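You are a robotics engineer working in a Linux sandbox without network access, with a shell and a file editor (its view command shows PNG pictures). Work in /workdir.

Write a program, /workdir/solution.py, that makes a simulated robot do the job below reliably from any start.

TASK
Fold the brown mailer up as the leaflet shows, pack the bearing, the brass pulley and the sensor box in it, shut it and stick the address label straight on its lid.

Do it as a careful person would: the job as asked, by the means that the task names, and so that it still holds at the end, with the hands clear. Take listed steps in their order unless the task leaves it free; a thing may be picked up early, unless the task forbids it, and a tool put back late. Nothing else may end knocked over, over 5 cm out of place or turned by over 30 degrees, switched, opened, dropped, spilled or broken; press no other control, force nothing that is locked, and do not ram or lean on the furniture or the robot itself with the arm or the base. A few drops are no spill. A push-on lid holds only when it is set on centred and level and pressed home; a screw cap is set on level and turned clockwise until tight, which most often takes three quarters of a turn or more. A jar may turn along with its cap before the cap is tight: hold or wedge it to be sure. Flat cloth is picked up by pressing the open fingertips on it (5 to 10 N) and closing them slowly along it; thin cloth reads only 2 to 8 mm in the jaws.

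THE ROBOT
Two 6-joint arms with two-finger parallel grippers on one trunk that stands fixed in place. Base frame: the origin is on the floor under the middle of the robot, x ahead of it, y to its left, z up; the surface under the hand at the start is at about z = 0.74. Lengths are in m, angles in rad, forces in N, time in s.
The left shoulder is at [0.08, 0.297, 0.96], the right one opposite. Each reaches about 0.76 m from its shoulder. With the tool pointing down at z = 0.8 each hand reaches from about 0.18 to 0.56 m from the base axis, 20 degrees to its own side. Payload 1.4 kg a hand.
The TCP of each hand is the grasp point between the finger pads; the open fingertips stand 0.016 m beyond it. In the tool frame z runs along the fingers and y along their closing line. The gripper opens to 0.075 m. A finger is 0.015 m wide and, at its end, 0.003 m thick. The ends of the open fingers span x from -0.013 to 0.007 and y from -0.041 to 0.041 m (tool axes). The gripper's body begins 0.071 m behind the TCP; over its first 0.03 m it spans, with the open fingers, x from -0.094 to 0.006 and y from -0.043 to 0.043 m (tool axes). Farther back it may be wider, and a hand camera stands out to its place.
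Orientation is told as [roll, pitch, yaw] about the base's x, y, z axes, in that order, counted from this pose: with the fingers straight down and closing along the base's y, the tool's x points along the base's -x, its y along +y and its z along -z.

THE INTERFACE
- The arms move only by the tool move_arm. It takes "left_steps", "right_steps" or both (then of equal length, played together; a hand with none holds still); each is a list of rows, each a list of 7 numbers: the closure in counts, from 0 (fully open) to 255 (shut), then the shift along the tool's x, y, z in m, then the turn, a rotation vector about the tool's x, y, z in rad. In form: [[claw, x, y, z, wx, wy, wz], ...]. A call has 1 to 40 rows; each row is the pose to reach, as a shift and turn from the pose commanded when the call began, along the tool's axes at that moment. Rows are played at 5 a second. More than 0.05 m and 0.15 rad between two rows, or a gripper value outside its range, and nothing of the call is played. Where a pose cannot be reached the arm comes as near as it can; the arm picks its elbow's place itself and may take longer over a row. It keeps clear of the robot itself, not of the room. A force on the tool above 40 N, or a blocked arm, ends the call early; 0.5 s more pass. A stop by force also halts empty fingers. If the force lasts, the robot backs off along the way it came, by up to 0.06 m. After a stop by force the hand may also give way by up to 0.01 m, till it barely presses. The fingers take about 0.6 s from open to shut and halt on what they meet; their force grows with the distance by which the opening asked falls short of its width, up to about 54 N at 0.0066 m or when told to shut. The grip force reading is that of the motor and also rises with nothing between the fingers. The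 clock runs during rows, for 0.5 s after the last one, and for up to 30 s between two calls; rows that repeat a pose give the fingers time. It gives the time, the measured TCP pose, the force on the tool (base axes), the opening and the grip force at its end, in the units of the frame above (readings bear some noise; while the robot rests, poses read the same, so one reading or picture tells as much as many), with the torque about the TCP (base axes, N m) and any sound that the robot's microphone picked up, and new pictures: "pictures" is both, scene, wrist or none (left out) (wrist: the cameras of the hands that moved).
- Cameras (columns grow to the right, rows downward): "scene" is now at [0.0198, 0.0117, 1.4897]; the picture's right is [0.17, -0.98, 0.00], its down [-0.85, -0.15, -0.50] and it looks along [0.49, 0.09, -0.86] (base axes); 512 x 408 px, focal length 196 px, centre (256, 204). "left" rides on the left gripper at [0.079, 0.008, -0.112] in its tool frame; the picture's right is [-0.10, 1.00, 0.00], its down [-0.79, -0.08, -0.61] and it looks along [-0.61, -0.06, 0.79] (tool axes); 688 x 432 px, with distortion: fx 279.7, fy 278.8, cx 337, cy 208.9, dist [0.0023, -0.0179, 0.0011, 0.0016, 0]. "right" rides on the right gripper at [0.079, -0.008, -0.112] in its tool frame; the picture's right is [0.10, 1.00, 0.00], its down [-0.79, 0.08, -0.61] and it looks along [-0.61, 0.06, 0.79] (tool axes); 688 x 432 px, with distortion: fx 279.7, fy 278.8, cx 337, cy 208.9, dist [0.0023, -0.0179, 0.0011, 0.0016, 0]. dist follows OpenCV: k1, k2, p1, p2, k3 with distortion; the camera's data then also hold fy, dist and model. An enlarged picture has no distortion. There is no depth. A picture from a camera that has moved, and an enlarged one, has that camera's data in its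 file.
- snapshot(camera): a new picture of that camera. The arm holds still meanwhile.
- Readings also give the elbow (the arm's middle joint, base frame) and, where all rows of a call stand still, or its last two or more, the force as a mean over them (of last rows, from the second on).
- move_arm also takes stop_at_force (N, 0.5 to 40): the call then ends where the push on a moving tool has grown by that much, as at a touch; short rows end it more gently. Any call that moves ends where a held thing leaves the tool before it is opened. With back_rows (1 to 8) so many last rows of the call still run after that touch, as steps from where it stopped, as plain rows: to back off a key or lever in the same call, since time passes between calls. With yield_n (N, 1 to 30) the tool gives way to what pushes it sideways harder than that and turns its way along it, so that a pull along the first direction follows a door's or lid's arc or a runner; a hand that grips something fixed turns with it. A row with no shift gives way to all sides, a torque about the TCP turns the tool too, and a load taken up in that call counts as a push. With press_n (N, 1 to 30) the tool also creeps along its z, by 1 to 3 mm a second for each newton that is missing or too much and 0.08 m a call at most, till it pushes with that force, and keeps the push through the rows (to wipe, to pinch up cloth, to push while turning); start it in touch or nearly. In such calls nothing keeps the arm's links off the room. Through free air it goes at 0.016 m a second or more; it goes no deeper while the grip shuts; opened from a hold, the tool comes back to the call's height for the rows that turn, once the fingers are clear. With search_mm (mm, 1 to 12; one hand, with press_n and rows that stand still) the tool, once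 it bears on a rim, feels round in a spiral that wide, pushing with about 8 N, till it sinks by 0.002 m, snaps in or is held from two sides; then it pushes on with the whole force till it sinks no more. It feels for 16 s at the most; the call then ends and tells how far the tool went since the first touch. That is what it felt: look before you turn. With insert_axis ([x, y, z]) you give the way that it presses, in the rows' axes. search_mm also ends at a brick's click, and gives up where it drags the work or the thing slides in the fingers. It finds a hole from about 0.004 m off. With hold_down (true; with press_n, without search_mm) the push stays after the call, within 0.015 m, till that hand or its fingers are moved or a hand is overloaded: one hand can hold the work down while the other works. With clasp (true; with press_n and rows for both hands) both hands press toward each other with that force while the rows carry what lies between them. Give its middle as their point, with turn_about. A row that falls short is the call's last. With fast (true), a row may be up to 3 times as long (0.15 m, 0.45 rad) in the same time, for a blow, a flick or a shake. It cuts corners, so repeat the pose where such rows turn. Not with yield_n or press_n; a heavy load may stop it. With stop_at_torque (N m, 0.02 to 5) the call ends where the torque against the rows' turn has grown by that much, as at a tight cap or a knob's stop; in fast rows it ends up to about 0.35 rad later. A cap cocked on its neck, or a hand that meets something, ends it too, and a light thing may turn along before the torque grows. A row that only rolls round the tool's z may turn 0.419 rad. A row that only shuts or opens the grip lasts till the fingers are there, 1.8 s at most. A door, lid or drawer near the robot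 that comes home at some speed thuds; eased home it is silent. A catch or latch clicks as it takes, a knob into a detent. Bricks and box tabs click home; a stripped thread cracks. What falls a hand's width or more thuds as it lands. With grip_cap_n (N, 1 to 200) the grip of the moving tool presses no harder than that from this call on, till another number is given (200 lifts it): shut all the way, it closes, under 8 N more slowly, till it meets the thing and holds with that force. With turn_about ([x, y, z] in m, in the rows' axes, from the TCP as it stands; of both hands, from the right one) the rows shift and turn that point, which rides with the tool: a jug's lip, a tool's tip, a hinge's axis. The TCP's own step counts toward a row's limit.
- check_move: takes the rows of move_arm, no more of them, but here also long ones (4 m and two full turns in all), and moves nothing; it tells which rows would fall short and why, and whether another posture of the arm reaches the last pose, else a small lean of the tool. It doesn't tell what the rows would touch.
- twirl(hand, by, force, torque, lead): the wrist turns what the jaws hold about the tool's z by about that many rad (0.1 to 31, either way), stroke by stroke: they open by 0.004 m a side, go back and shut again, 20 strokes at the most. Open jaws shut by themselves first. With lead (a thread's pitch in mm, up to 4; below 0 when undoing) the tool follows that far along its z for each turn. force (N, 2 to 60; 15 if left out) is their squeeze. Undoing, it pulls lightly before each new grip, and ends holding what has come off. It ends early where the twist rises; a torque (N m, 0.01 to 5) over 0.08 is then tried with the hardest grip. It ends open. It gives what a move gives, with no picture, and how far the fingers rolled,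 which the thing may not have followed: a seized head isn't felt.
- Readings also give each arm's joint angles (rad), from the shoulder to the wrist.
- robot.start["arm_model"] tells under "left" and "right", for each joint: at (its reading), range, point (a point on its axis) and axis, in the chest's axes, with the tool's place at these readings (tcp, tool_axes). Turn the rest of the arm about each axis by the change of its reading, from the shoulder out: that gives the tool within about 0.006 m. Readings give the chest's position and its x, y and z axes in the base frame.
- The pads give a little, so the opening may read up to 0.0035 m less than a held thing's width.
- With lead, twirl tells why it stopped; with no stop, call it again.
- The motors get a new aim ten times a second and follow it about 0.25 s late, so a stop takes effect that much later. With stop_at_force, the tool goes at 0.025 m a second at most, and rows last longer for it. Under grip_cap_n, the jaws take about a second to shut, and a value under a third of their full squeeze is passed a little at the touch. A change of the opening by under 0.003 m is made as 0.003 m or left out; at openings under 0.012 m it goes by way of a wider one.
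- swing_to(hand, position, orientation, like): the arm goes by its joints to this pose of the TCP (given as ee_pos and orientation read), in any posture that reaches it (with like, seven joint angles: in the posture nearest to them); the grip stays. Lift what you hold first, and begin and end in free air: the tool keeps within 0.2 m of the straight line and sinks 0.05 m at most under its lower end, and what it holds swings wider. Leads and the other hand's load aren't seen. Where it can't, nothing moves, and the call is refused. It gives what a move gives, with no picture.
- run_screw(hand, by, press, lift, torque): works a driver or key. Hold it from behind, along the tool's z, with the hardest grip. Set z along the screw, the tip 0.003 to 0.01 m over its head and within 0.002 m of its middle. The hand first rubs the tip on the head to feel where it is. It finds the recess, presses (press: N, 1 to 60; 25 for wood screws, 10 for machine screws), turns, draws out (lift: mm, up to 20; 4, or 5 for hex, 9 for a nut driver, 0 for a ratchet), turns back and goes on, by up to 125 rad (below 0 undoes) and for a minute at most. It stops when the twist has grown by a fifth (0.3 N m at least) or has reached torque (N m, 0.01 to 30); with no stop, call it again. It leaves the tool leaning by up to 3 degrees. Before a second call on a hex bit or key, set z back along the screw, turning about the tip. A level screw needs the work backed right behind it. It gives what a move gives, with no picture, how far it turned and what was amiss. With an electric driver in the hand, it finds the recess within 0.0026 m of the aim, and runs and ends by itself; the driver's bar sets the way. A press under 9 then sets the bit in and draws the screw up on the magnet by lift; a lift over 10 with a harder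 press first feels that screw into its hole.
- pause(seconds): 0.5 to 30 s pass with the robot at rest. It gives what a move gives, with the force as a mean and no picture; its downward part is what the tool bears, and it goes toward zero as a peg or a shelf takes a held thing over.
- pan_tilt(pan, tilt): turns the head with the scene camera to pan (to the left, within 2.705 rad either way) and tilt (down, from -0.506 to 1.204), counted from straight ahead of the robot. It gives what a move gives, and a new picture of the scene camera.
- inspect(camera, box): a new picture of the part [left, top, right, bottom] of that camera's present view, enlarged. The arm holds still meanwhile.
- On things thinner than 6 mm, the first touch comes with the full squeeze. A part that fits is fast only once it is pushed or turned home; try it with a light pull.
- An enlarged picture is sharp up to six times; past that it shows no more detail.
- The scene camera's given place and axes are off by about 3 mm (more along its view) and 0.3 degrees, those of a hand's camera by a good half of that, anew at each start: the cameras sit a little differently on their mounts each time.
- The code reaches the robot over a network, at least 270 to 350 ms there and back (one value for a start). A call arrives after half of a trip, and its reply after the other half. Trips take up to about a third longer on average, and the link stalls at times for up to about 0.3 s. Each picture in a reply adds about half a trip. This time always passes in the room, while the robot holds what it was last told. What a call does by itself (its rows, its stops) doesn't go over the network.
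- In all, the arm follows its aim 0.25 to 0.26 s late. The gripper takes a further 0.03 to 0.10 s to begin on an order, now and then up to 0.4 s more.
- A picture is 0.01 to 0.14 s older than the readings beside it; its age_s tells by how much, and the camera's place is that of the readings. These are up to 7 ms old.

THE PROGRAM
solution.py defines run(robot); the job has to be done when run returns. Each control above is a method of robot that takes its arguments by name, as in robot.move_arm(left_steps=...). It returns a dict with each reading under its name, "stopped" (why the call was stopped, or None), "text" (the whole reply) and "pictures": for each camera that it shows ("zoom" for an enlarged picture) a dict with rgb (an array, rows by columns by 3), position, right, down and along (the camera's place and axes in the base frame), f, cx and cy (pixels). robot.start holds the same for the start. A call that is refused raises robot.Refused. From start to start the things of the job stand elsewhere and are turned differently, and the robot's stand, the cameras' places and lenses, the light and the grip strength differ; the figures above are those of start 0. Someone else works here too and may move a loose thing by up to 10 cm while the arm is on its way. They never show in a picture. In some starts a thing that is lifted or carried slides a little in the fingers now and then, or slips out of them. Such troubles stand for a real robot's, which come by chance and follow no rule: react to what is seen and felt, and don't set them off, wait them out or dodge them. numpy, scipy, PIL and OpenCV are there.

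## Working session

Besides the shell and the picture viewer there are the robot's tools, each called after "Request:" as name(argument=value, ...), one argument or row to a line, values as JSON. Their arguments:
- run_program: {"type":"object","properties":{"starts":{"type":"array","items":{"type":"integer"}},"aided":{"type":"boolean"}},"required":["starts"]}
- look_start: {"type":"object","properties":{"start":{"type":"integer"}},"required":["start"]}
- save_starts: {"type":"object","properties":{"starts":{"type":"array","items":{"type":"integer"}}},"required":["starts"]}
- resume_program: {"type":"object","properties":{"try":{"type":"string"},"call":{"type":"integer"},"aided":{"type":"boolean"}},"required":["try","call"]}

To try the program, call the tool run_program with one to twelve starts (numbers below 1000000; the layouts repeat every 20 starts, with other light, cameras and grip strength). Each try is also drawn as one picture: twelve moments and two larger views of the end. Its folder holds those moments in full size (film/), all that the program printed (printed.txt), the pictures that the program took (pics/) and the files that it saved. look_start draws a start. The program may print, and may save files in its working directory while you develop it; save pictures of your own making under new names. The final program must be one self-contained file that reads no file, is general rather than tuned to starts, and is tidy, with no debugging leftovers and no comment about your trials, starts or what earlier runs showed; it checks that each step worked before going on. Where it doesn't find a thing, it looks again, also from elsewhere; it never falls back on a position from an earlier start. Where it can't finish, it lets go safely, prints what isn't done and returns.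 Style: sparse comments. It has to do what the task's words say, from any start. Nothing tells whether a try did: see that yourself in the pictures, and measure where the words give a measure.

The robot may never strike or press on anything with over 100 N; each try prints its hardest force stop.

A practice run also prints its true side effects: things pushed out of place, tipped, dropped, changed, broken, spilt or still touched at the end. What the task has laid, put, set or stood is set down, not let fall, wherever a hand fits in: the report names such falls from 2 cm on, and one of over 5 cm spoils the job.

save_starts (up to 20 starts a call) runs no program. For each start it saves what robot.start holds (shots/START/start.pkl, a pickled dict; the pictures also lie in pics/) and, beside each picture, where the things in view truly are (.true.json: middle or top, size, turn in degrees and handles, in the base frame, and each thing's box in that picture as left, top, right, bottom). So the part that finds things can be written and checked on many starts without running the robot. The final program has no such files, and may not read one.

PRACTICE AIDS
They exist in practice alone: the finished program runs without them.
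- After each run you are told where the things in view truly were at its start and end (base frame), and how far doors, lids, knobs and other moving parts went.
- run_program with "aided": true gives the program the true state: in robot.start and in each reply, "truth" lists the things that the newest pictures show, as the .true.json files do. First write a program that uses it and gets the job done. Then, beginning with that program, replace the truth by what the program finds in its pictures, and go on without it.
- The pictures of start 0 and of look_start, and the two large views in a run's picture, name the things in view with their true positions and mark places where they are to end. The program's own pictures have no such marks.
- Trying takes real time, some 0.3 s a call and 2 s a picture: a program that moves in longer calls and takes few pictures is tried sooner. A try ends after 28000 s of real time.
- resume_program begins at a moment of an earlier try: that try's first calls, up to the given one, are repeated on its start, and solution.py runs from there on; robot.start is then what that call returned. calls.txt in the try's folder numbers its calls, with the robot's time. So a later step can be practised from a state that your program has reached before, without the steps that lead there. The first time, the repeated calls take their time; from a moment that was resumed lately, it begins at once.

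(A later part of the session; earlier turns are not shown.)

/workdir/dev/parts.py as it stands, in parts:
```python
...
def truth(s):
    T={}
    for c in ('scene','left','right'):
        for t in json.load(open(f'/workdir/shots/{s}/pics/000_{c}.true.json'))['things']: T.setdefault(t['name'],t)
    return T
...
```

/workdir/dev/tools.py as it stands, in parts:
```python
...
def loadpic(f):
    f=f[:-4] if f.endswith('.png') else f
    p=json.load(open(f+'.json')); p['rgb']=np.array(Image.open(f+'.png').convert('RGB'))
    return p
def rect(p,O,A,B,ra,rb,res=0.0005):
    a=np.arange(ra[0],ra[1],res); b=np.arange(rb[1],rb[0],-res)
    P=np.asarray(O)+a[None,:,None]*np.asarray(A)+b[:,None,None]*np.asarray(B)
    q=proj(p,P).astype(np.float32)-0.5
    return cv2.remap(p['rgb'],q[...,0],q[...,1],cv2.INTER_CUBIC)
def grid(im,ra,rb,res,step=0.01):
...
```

```bash
cd /workdir && python3 dev/mont.py 3 0.8 runs/083_start{26,29,34,37,22,27}/pics/002_scene.png; cat dev/mont.py dev/base.py; cat runs/083_start26/pics/003_zoom.json; cat runs/083_start26/pics/002_scene.json
```

```text
import sys,glob
from PIL import Image, ImageDraw
def mont(fs,cols=3,out='/tmp/m.png',scale=1.0):
    ims=[Image.open(f).convert('RGB') for f in fs]
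    w=int(max(i.width for i in ims)*scale); h=int(max(i.height for i in ims)*scale)
    W=Image.new('RGB',(w*min(cols,len(ims)),h*((len(ims)+cols-1)//cols)))
    for i,(f,im) in enumerate(zip(fs,ims)):
        im=im.resize((int(im.width*scale),int(im.height*scale)),Image.LANCZOS)
        d=ImageDraw.Draw(im); t=f.split('/')[-1][:-4]
        d.rectangle([0,0,6*len(t)+4,12],fill='black'); d.text((2,0),t,fill='yellow')
        W.paste(im,(w*(i%cols),h*(i//cols)))
    W.save(out)
if __name__=='__main__':
    mont(sys.argv[3:],int(sys.argv[1]),scale=float(sys.argv[2]))
import numpy as np, cv2, pickle
from scipy.spatial.transform import Rotation as Rot
R0=np.diag([-1.,1,-1])
def ori2R(o): return Rot.from_euler('xyz',o).as_matrix()@R0
def R2ori(R): return Rot.from_matrix(R@R0).as_euler('xyz')
def rv(v): return Rot.from_rotvec(v).as_matrix()
def logR(R): return Rot.from_matrix(R).as_rotvec()
def unit(v):
    v=np.asarray(v,float); return v/np.linalg.norm(v)
def frame(z,y):
    z=unit(z); y=np.asarray(y,float); y=unit(y-z*(y@z)); return np.column_stack([np.cross(y,z),y,z])
def proj(p,P):
    d=np.asarray(P,float)-p['position']
    z=d@np.array(p['along'])
    return np.stack([p['cx']+p['f']*(d@np.array(p['right']))/z,p['cy']+p.get('fy',p['f'])*(d@np.array(p['down']))/z],-1)
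def zoom_at(robot,p,P,half,cam='scene'):
    c=proj(p,P); h,w=p['rgb'].shape[:2]
    a=half; b=half*h/w
    c[0]=np.clip(c[0],a,w-a); c[1]=np.clip(c[1],b,h-b)
    return robot.inspect(camera=cam,box=[int(c[0]-a),int(c[1]-b),int(c[0]+a),int(c[1]+b)])
SHOULDER={'left':np.array([0.06,0.3,0.96]),'right':np.array([0.06,-0.3,0.96])}
LIM=np.array([[-2.58,3.02],[-1.536,2.059],[0.035,3.054],[-1.536,1.536],[-1.536,1.536],[-2.059,2.059]])
def ik(h,p,R):
    w=np.asarray(p)+R@[-0.044,0,-0.1663]-SHOULDER[h]
    az=np.arctan2(w[1],w[0]); f=np.array([np.cos(az),np.sin(az),0]); n=np.array([-f[1],f[0],0])
    z=R[:,2]; phi=np.arctan2(z@f,z[2])%(2*np.pi); b=np.arcsin(np.clip(z@n,-1,1))
    e=-np.cos(phi)*f+np.sin(phi)*np.array([0,0,1.])
    r=np.arctan2(R[:,1]@e,-R[:,0]@e)
    a=np.array([w@f-0.02-0.074*np.sin(phi),w[2]-0.074*np.cos(phi)]); D=np.linalg.norm(a)
    c=(D*D-0.264**2-0.2522**2)/(2*0.264*0.2522)
    el=np.arccos(np.clip(c,-1,1))
    q2=np.arctan2(a[0],a[1])-np.arctan2(0.2522*np.sin(el),0.264+0.2522*np.cos(el))
    q4=el+0.2402
    q=np.array([-az if h=='left' else az,q2,q4,phi-q2-q4,b,r])
    m=min(np.min(np.minimum(q-LIM[:,0],LIM[:,1]-q)),(0.5162-D)*8)
    return q,m
{"position": [0.0171, -0.0, 1.4862], "right": [-0.0001, -1.0, 0.0], "down": [-0.8908, 0.0001, -0.4543], "along": [0.4543, 0.0, -0.8908], "f": 613.7, "cx": 634.0, "cy": 192.0, "age_s": 0.051}{"position": [0.0171, -0.0, 1.4862], "right": [-0.0002, -1.0, 0.0], "down": [-0.8908, 0.0001, -0.4543], "along": [0.4543, -0.0001, -0.8908], "f": 204.6, "cx": 256.0, "cy": 204.0, "age_s": 0.033}
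```

View /tmp/m.png

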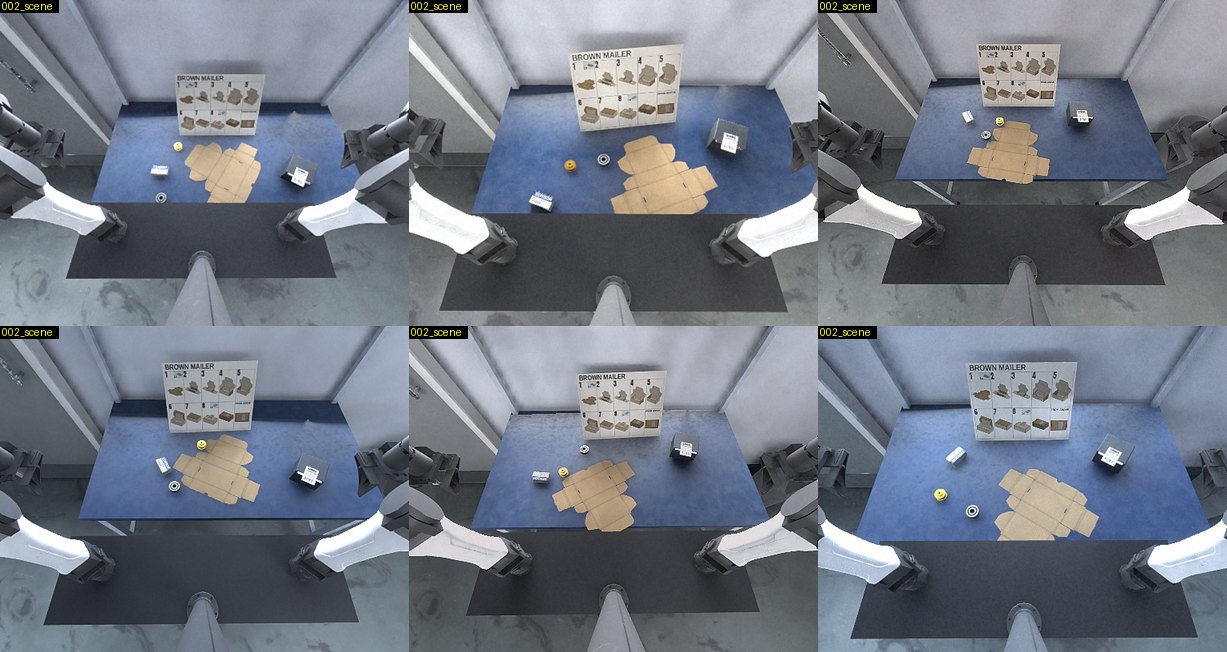

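```bash
cd /workdir && python3 dev/mont.py 4 0.62 runs/083_start{26,29,34,37,22,27}/pics/0{07,08,09,10}_zoom.png; cp /tmp/m.png /tmp/m1.png; python3 dev/mont.py 3 1.0 runs/083_start{26,29,34,37,22,27}/pics/011_zoom.png; grep -o '"f": [0-9.]*' runs/083_start*/pics/002_scene.json
```

```text
runs/083_start22/pics/002_scene.json:"f": 219.6
runs/083_start26/pics/002_scene.json:"f": 204.6
runs/083_start27/pics/002_scene.json:"f": 259.9
runs/083_start29/pics/002_scene.json:"f": 260.7
runs/083_start34/pics/002_scene.json:"f": 210.3
runs/083_start37/pics/002_scene.json:"f": 237.4
```

View /tmp/m1.png

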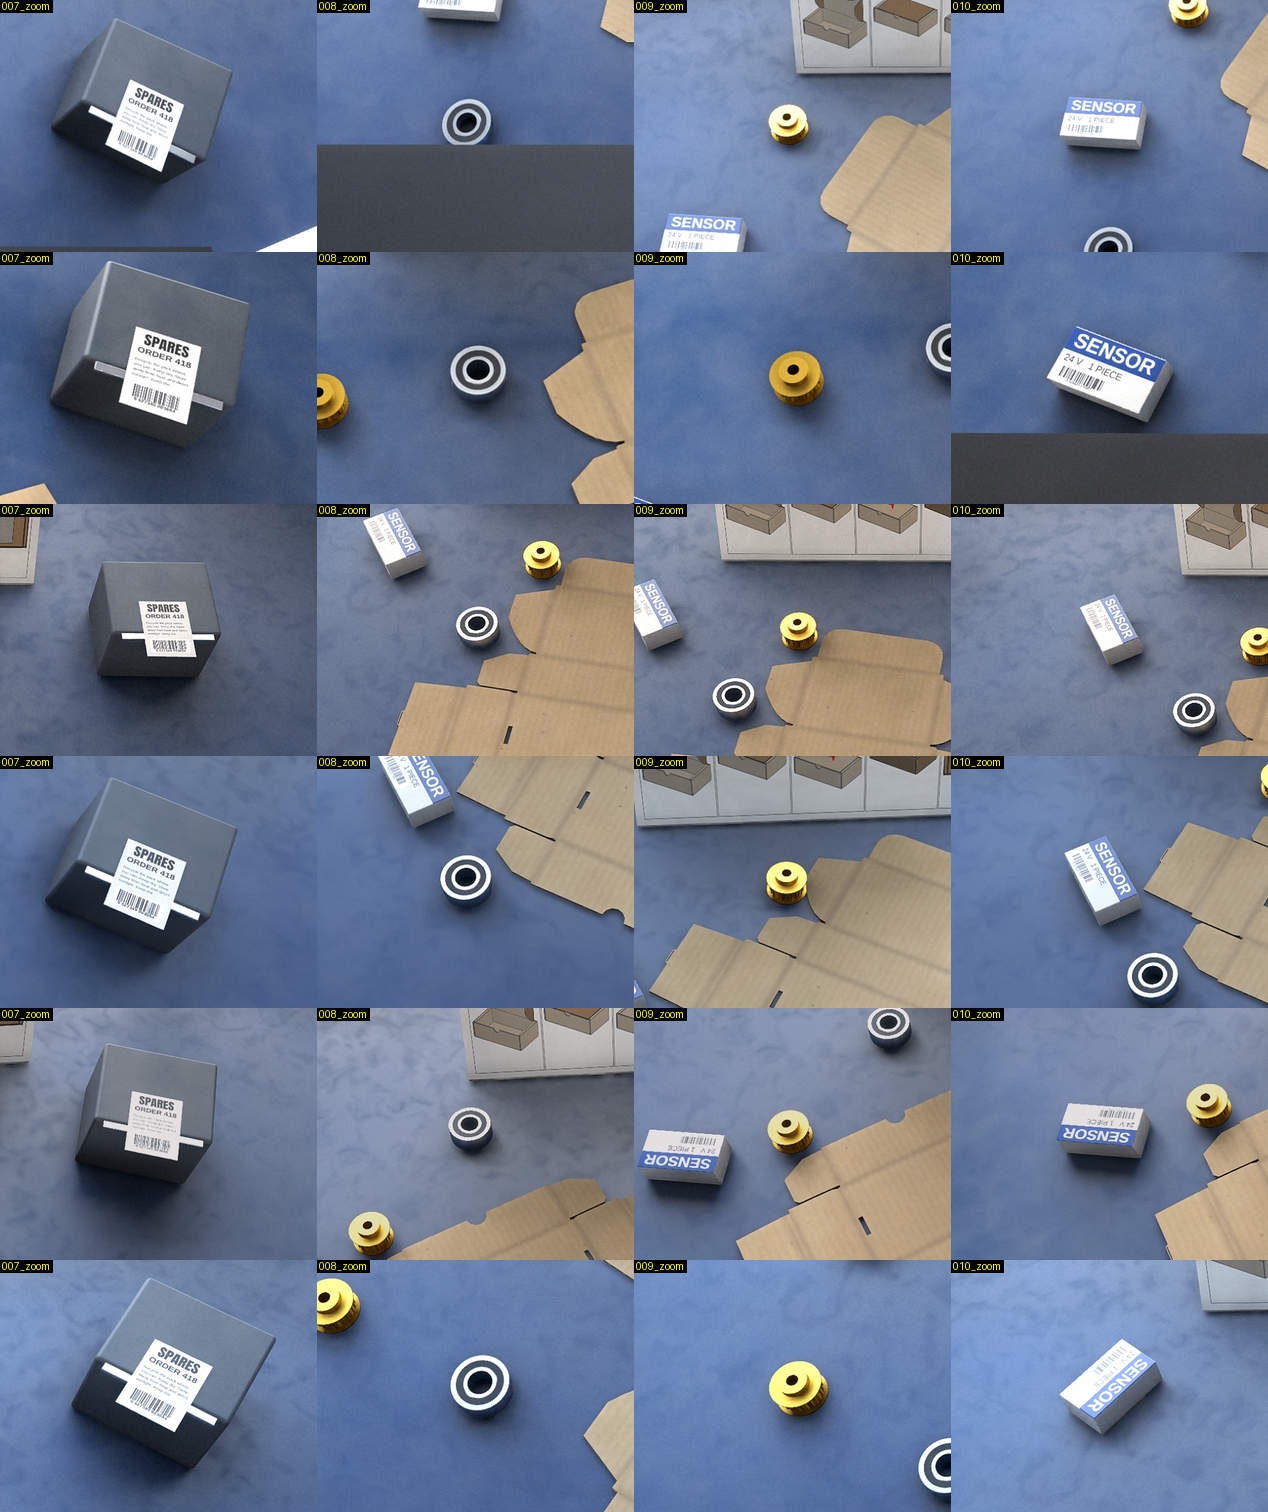

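View /tmp/m.png

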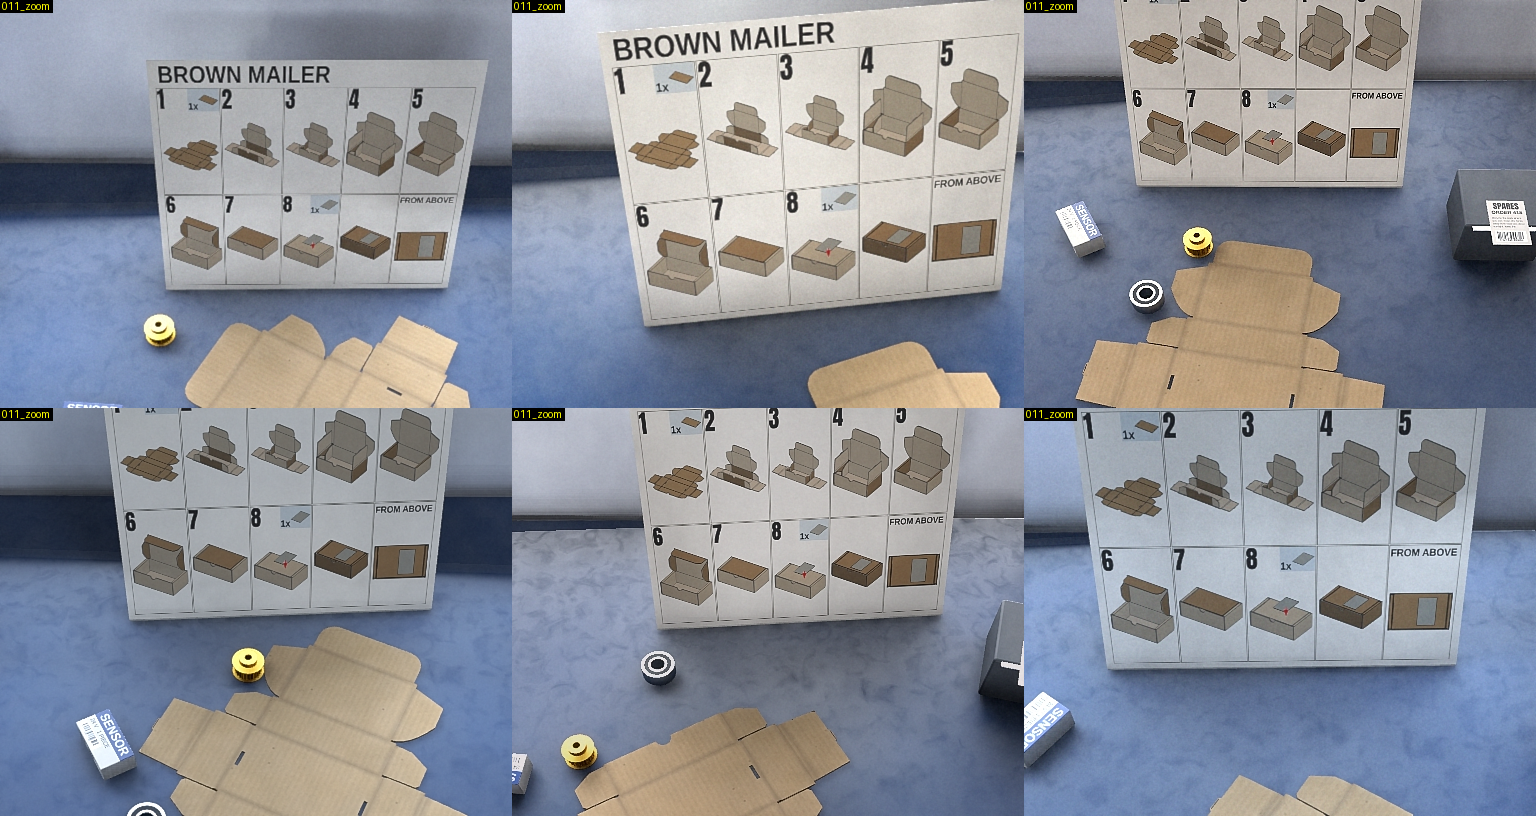

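```bash
cd /workdir && cat > dev/tpl.py <<'E'
from tools import *
import pickle
rows=[]
for n,k,z in (('address label','007',0.815),('bearing','008',0.758),('brass pulley','009',0.766),('sensor box','010',0.766)):
    row=[]
    for s in (29,34,37,22):
        T=pickle.load(open('/workdir/runs/083_start%d/truth.pkl'%s,'rb'))
        p=loadpic('/workdir/runs/083_start%d/pics/%s_zoom.png'%(s,k)); t=T[n]
        a=np.radians(t['yaw']) if n in('address label','sensor box') else -np.pi/2; U=np.array([np.cos(a),np.sin(a),0]);V=np.array([-U[1],U[0],0])
        h=0.09 if 'label' in n else 0.06 if 'sensor' in n else 0.036
        res=h/180
        c=np.array(t['centre'][:2]+[z])+(V*0.03 if 'label' in n else 0)
        row.append(grid(rect(p,c,U,V,(-h,h),(-h,h),res),(-h,h),(-h,h),res)[:360,:360])
    rows.append(np.hstack(row))
Image.fromarray(np.vstack(rows)).save('/tmp/m.png')
print({k:{a:b for a,b in v.items()} for k,v in T.items() if 'mailer ' not in k})
E
cd dev && python3 tpl.py; cat model.py
```

```text
{'brown mailer': {'name': 'brown mailer', 'centre': [0.414, 0.085, 0.741], 'size': [0.176, 0.103, 0.003], 'yaw': 118.0, 'tilt': 0, 'foot_top_z': [0.74, 0.743]}, 'bearing': {'name': 'bearing', 'centre': [0.618, 0.146, 0.749], 'size': [0.047, 0.047, 0.018], 'yaw': 36.0, 'tilt': 0, 'foot_top_z': [0.74, 0.758]}, 'brass pulley': {'name': 'brass pulley', 'centre': [0.481, 0.241, 0.753], 'size': [0.042, 0.042, 0.026], 'yaw': -58.0, 'tilt': 0, 'foot_top_z': [0.74, 0.766]}, 'sensor box': {'name': 'sensor box', 'centre': [0.449, 0.343, 0.753], 'size': [0.078, 0.044, 0.026], 'yaw': 84.0, 'tilt': 0, 'foot_top_z': [0.74, 0.766]}, 'address label': {'name': 'address label', 'centre': [0.565, -0.356, 0.815], 'size': [0.052, 0.078, 0.0], 'yaw': -106.0, 'tilt': 0, 'foot_top_z': [0.815, 0.816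]}}
"""Offline clearance checker."""
from scipy.spatial import ConvexHull
def _box(x,y,h): return [(a,b,c) for a in x for b in y for c in h]
def _cyl(c,axis,r,l0,l1,n=10):
    axis=unit(axis); e=unit(np.cross(axis,[0.3,0.5,0.8])); f=np.cross(axis,e)
    return np.array([np.array(c)+axis*l+r*(e*np.cos(t)+f*np.sin(t)) for l in (l0,l1) for t in np.linspace(0,2*np.pi,n,endpoint=False)])
def hand_parts(h,a):
    g=a.gap*500; parts={}
    for s in (-1,1):
        L=[((-4,6),2.5,0),((-27,6),6.5,26),((-63,8),20,60),((-94,9),25,69),((-94,9),25,76)]
        for k in range(4):
            parts['f%d%+d'%(k,s)]=sum([_box(x,(s*g,s*(g+t)),(hh,)) for x,t,hh in L[k:k+2]],[])
    parts['body']=_box((-94,6),(-43,43),(76,98))
    parts['motor']=_cyl((-44,0,0),(0,0,1),29,98,210)
    parts['cam']=_box((68,97),(-14,14),(114,142))
    parts['stalk']=_box((-20,70),(-4,4),(120,130))
    out={k:a.p+(np.array(v,float)*[1,1,-1]*MM)@a.R.T for k,v in parts.items()}
    q=inverse(h,a.p,a.R)[0]; _,_,P,ax=forward(h,q)
    out['j5']=_cyl(P[4],ax[4],0.033,-0.04,0.085)
    out['link']=_cyl(P[3],P[4]-P[3],0.04,-0.03,0.09)
    out['fore']=_cyl(P[2],P[3]-P[2],0.045,0,0.25)
    return out
def hull_points(V,step=0.006):
    H=ConvexHull(V); out=[V]
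    for s in H.simplices:
        for i in range(3):
            a,b=V[s[i]],V[s[(i+1)%3]]; n=int(np.linalg.norm(b-a)/step)
            if n: out.append(a+(b-a)*np.linspace(0,1,n+2)[1:-1,None])
    return np.vstack(out)
def sdist(V,P):
    E=ConvexHull(V).equations
    return (P@E[:,:3].T+E[:,3]).max(1).min()
def fill(poly,step=3.0):
    poly=np.array(poly,np.float32); lo,hi=poly.min(0),poly.max(0)
    G=[(x,y) for x in np.arange(lo[0],hi[0],step*1.5) for y in np.arange(lo[1],hi[1],step*1.5) if cv2.pointPolygonTest(poly,(float(x),float(y)),False)>=0]
    for a,b in zip(poly,np.roll(poly,-1,0)):
        G+=[a+(b-a)*t for t in np.linspace(0,1,int(np.linalg.norm(b-a)/step)+2)]
    return np.c_[np.array(G),np.full(len(G),1.3)]
def _m(p,su,sv): return [(u*su,v*sv) for u,v in p]
_ear=[(85,55.2),(129.5,55.2),(133.3,59.5),(133.3,87.5),(107.5,102),(85,103.5)]
_wing=[(77,107.5),(80.5,107.5),(92.8,112.9),(100.8,119.5),(110.5,131.5),(122,150.9),(122,183),(77,199)]
def _rect(u0,u1,v0,v1): return [(u0,v0),(u1,v0),(u1,v1),(u0,v1)]
PAN={'front':(None,(0,-51.5),(-1,0),_rect(-86,86,-105.7,-51.5)),'back':(None,(0,51.5),(1,0),_rect(-86,86,51.5,104.5)),
     'lid':('back',(0,104.5),(1,0),_rect(-78,78,104.5,204.5)),'flap':('lid',(0,204.5),(1,0),[(-73,204.5),(73,204.5),(73,235),(58,252),(-58,252),(-73,235)])}
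for n,s in (('r',1),('l',-1)):
    PAN[n+'fe']=('front',(85*s,0),(0,-s),_m(_ear,s,-1)); PAN[n+'be']=('back',(85*s,0),(0,-s),_m(_ear,s,1))
    PAN[n+'wing']=('lid',(77*s,0),(0,-s),_m(_wing,s,1))
    PAN[n+'out']=(None,(88.3*s,0),(0,-s),_m(_rect(88.3,141.5,-53.5,53.5),s,1))
    PAN[n+'top']=(n+'out',(141.5*s,0),(0,-s),_m(_rect(141.5,148,-50,50),s,1))
    PAN[n+'in']=(n+'top',(148*s,0),(0,-s),_m(_rect(148,200.5,-48,48),s,1))
PTS={k:fill(v[3]) for k,v in PAN.items()}
def panels(box,ang):
    out={}
    for k in PAN:
        P=PTS[k]; j=k
        while j:
            par,c,ax,_=PAN[j]; c=np.array([*c,1.3])
            P=(P-c)@rot(np.array([*ax,0])*ang.get(j,0)*DEG).T+c; j=par
        out[k]=box.centre+P@box.R.T*MM
    return out
class Mock(Arms):
    def __init__(self,box):
        self.box=box; self.aim={h:PARK[h] for h in HANDS}; self.ang={}; self.skip=(); self.log=[]; self.rows_n=0
        self.offset={h:np.zeros(6) for h in HANDS}; self.trim={h:np.zeros(6) for h in HANDS}; self.sent={h:self.command(h,PARK[h]) for h in HANDS}
        self.every=2
    def pose(self,h): return self.aim[h].p,self.aim[h].R
    def gap(self,h): return self.aim[h].gap
    def settle(self,*a,**k): pass
    def go(self,ways,step=0.035,turn=0.135,pictures='none',**o):
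        rows=self.plan(ways,step,turn); n=max(map(len,rows.values())); self.rows_n+=n+4.5
        pan=panels(self.box,self.ang); res={}
        def rec(key,val,what):
            if val<res.get(key,(9e9,))[0]: res[key]=(val,what)
        for i in range(n):
            for h,r in rows.items():
                a,q,Q=r[min(i,len(r)-1)]; self.aim[h]=a; self.sent[h]=(q,Q)
                rec(h[0]+' reach',min(inverse(h,q,Q)[1],inverse(h,a.p,a.R)[1])*100,'')
            if i%self.every and i!=n-1: continue
            parts={h:hand_parts(h,self.aim[h]) for h in HANDS}
            for h in rows:
                allp=np.vstack(list(parts[h].values())); low=allp[allp[:,2]<0.87]
                if len(low): rec(h[0]+' x',low[:,0].min()*1000,'')
                for k,V in parts[h].items():
                    if k[:2]!='f0': rec(h[0]+' z',(V[:,2].min()-TABLE)*1000,k)
                    if k in('fore','link'): continue
                    for pn,P in pan.items():
                        if pn in self.skip or P[:,2].max()<TABLE+0.003: continue
                        rec(h[0]+' box',sdist(V,P)*1000,'%s/%s@%d'%(k,pn,i))
            if np.linalg.norm(self.aim['left'].p-self.aim['right'].p)<0.35:
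                for k,V in parts['left'].items():
                    P=hull_points(V,0.012)
                    for k2,V2 in parts['right'].items():
                        if np.linalg.norm(V.mean(0)-V2.mean(0))<0.22: rec('hands',sdist(V2,P)*1000,'%s/%s@%d'%(k,k2,i))
        self.log.append('  %2d rows: '%n+' | '.join('%s %d %s'%(k,v[0],v[1]) for k,v in sorted(res.items()) if not(k.endswith(' z') and v[0]>15) and not(k.endswith(' x') and v[0]>200) and not (k.endswith('box') and v[0]>25) and not (k.endswith('reach') and v[0]>50)))
        print(self.log[-1]); return True
PARK = {h: Aim([0.25, 0.5 * SIDE[h], 0.99], DOWN, OPEN) for h in HANDS}
def outreach(F,h,a,z=0.085):
    allp=np.vstack([hull_points(V,0.02) for k,V in hand_parts(h,a).items() if k not in('fore','link')]); low=allp[allp[:,2]<TABLE+z]
    return ((low-F.box.centre)@F.axes(h))[:,0].max()*1000 if len(low) else 0
_HE={}
def _hulls(gap):
    if gap not in _HE:
        a=Aim(np.zeros(3),np.eye(3),gap); g=gap*500; parts={}
        for s in (-1,1):
            L=[((-4,6),2.5,0),((-27,6),6.5,26),((-63,8),20,60),((-94,9),25,69),((-94,9),25,76)]
            for k in range(4): parts['f%d%+d'%(k,s)]=sum([_box(x,(s*g,s*(g+t)),(hh,)) for x,t,hh in L[k:k+2]],[])
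        parts['body']=_box((-94,6),(-43,43),(76,98)); parts['motor']=_cyl((-44,0,0),(0,0,1),29,98,210)
        parts['cam']=_box((68,97),(-14,14),(114,142)); parts['stalk']=_box((-20,70),(-4,4),(120,130))
        V={k:np.array(v,float)*[1,1,-1]*MM for k,v in parts.items()}
        E={k:np.unique(np.round(ConvexHull(v).equations,6),axis=0) for k,v in V.items()}
        names=list(E); idx=np.cumsum([0]+[len(E[k]) for k in names])[:-1]
        _HE[gap]=(names,idx,np.vstack([E[k] for k in names]),np.vstack([hull_points(v,0.015) for k,v in V.items() if k[:2]!='f0']))
    return _HE[gap]
def cloud(box,angs,skip=(),step=2):
    P=[];L=[]
    for ang in angs:
        for k,v in panels(box,ang).items():
            if k not in skip and v[:,2].max()>TABLE+0.003: P.append(v[::step]); L+=[k]*len(v[::step])
    return np.vstack(P),L
def fast(h,a,cl):
    names,idx,E,pts=_hulls(round(a.gap,3)); P,L=cl
    d=np.maximum.reduceat(((P-a.p)@a.R)@E[:,:3].T+E[:,3],idx,axis=1); i,j=np.unravel_index(d.argmin(),d.shape)
    m=(d[i,j],names[j],L[i])
    _,_,Q,ax=forward(h,inverse(h,a.p,a.R)[0]); t=np.clip((P-Q[4])@ax[4],-0.04,0.085); dj=np.linalg.norm(P-Q[4]-t[:,None]*ax[4],axis=1)-0.033
    m=min(m,(dj.min(),'j5',L[dj.argmin()]))
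    W=np.vstack([a.p+pts@a.R.T,_cyl(Q[4],ax[4],0.033,-0.04,0.085)])
    return min(m,(W[:,2].min()-TABLE,'low','table')),W
```

View /tmp/m.png

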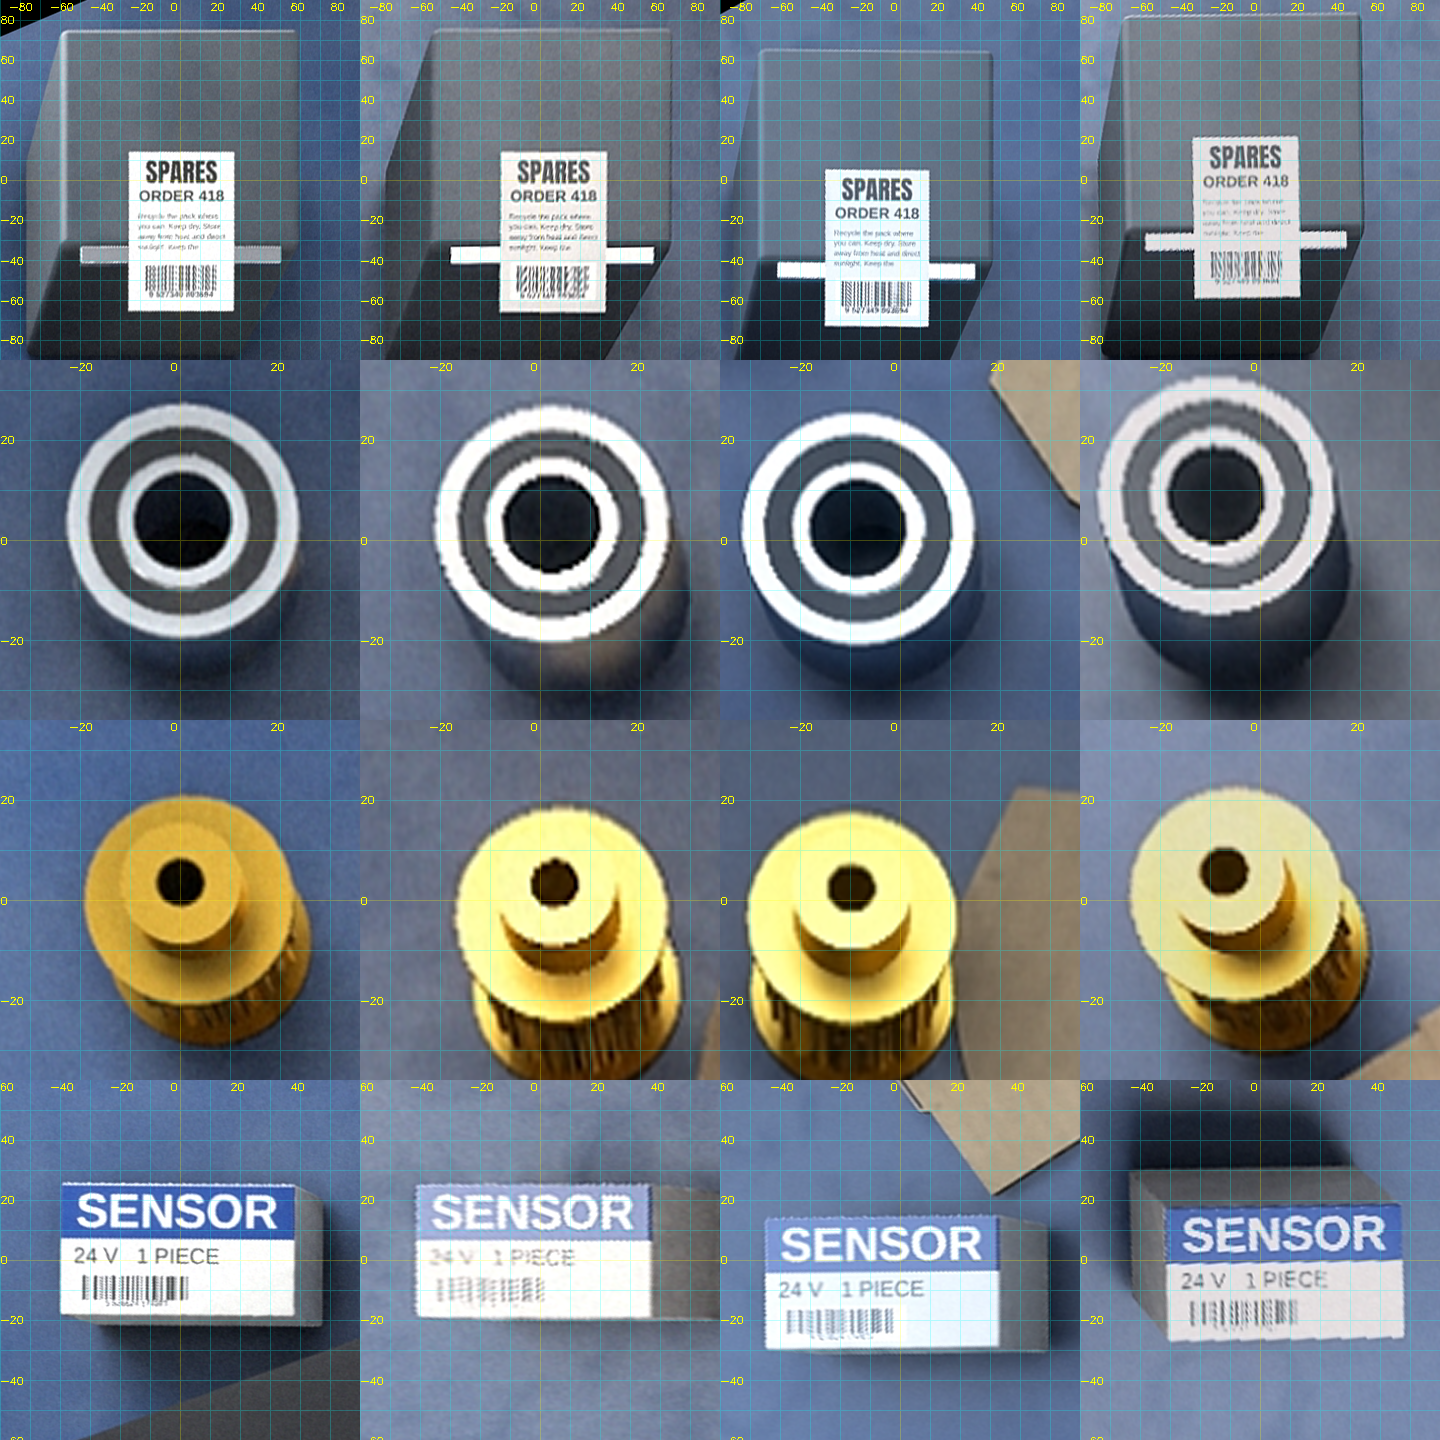

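```bash
cd /workdir && cat > dev/top.py <<'E'
from tools import *
import pickle
ims=[]
for s in range(20):
    st=pickle.load(open('/workdir/shots/%d/start.pkl'%s,'rb')); p=st['pictures']['scene']; p={k:np.array(v) if k!='f' else v for k,v in p.items() if v is not None}
    im=rect(p,[0,0,0.74],[0,-1,0],[1,0,0],(-0.65,0.65),(0.1,0.95),0.0035)
    for x in (0.2,0.3,0.4,0.5,0.6,0.7,0.8):
        y=int((0.95-x)/0.0035); cv2.line(im,(0,y),(im.shape[1],y),(255,255,0),1) if x in(0.3,0.6,0.7) else None
    cv2.putText(im,str(s),(5,20),0,0.6,(0,255,0),2)
    ims.append(im)
Image.fromarray(np.vstack([np.hstack(ims[i:i+4]) for i in range(0,20,4)])).save('/tmp/m.png')
E
cd dev && python3 top.py; cat fake.py; cat parts.py | head -40
```

```text
import pickle,sys,os,runpy,numpy as np,json
from scipy.spatial.transform import Rotation as Rot
D=np.diag([-1.,1,-1])
class Fake:
    class Refused(Exception): pass
    def __init__(s,n):
        s.start=pickle.load(open(f'/workdir/shots/{n}/start.pkl','rb')); s.r=dict(s.start)
        T={}
        for c in ('scene','left','right'):
            for t in json.load(open(f'/workdir/shots/{n}/pics/000_{c}.true.json'))['things']: T.setdefault(t['name'],t)
        s.start['truth']=s.r['truth']=list(T.values()); s.r['text']='click'; s.r['stopped']=None
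        s.r['pictures']=dict(s.r['pictures'],zoom=s.r['pictures']['scene'])
    def out(s,t): s.r=dict(s.r,time_s=s.r['time_s']+t); return s.r
    def move_arm(s,**k):
        n=0; s.r=dict(s.r)
        for h in('left','right'):
            rows=k.get(h+'_steps')
            if not rows: continue
            json.dumps(rows); n=len(rows); assert n<=40; a=np.vstack([np.zeros(7),rows]); assert np.isfinite(a).all()
            assert np.linalg.norm(np.diff(a[:,1:4],axis=0),axis=1).max()<=0.05
            R=Rot.from_euler('xyz',s.r[h+'_orientation']).as_matrix()@D
            s.r[h+'_ee_pos']=(s.r[h+'_ee_pos']+R@a[-1,1:4]).tolist()
            s.r[h+'_orientation']=Rot.from_matrix(R@Rot.from_rotvec(a[-1,4:]).as_matrix()@D).as_euler('xyz').tolist()
            s.r[h+'_finger_gap']=0.075*(1-a[-1,0]/255)
        return s.out(n/5+0.9)
    def swing_to(s,hand,position,orientation,**k):
        s.r=dict(s.r); s.r[hand+'_ee_pos']=position; s.r[hand+'_orientation']=orientation; return s.out(2)
    def __getattr__(s,name): return lambda **k: s.out(0.5)
os.makedirs('/tmp/fake_start1',exist_ok=True); os.chdir('/tmp/fake_start1')
out=sys.stdout
runpy.run_path('/workdir/solution.py')['run'](Fake(int(sys.argv[1]) if len(sys.argv)>1 else 1))
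sys.stdout.flush(); t=open('log.txt').read()
print(t[t.index('File')-50:] if 'File "' in t else 'smoke ok: '+[l for l in t.split('\n') if l][-1],file=out)
import json,numpy as np
def truth(s):
    T={}
    for c in ('scene','left','right'):
        for t in json.load(open(f'/workdir/shots/{s}/pics/000_{c}.true.json'))['things']: T.setdefault(t['name'],t)
    return T
if __name__=='__main__':
  names=set()
  for s in range(20):
    T=truth(s); names|=set(T); m=T['brown mailer']; o='%2d box %.2f %5.2f %4d |'%(s,*m['centre'][:2],m['yaw'])
    for n in ('bearing','brass pulley','sensor box'):
        if n not in T: o+=' --- |'; continue
        c=np.array(T[n]['centre'][:2]); d=c-[0.06,0.3]; az=np.degrees(np.arctan2(d[1],d[0]))
        o+=' %.2f %.2f r%.2f'%(*c,np.hypot(*d))
        if n[0]=='s': o+=' rel %d'%((T[n]['yaw']-az+90)%180-90)
        o+=' |'
    print(o)
  print([n for n in names if not n.startswith('brown mailer ')]); print(T['sensor box'],T['brass pulley'],T['bearing'])
  print({k:v for k,v in json.load(open(f'/workdir/shots/0/pics/000_scene.true.json')).items() if k!='things'})
```

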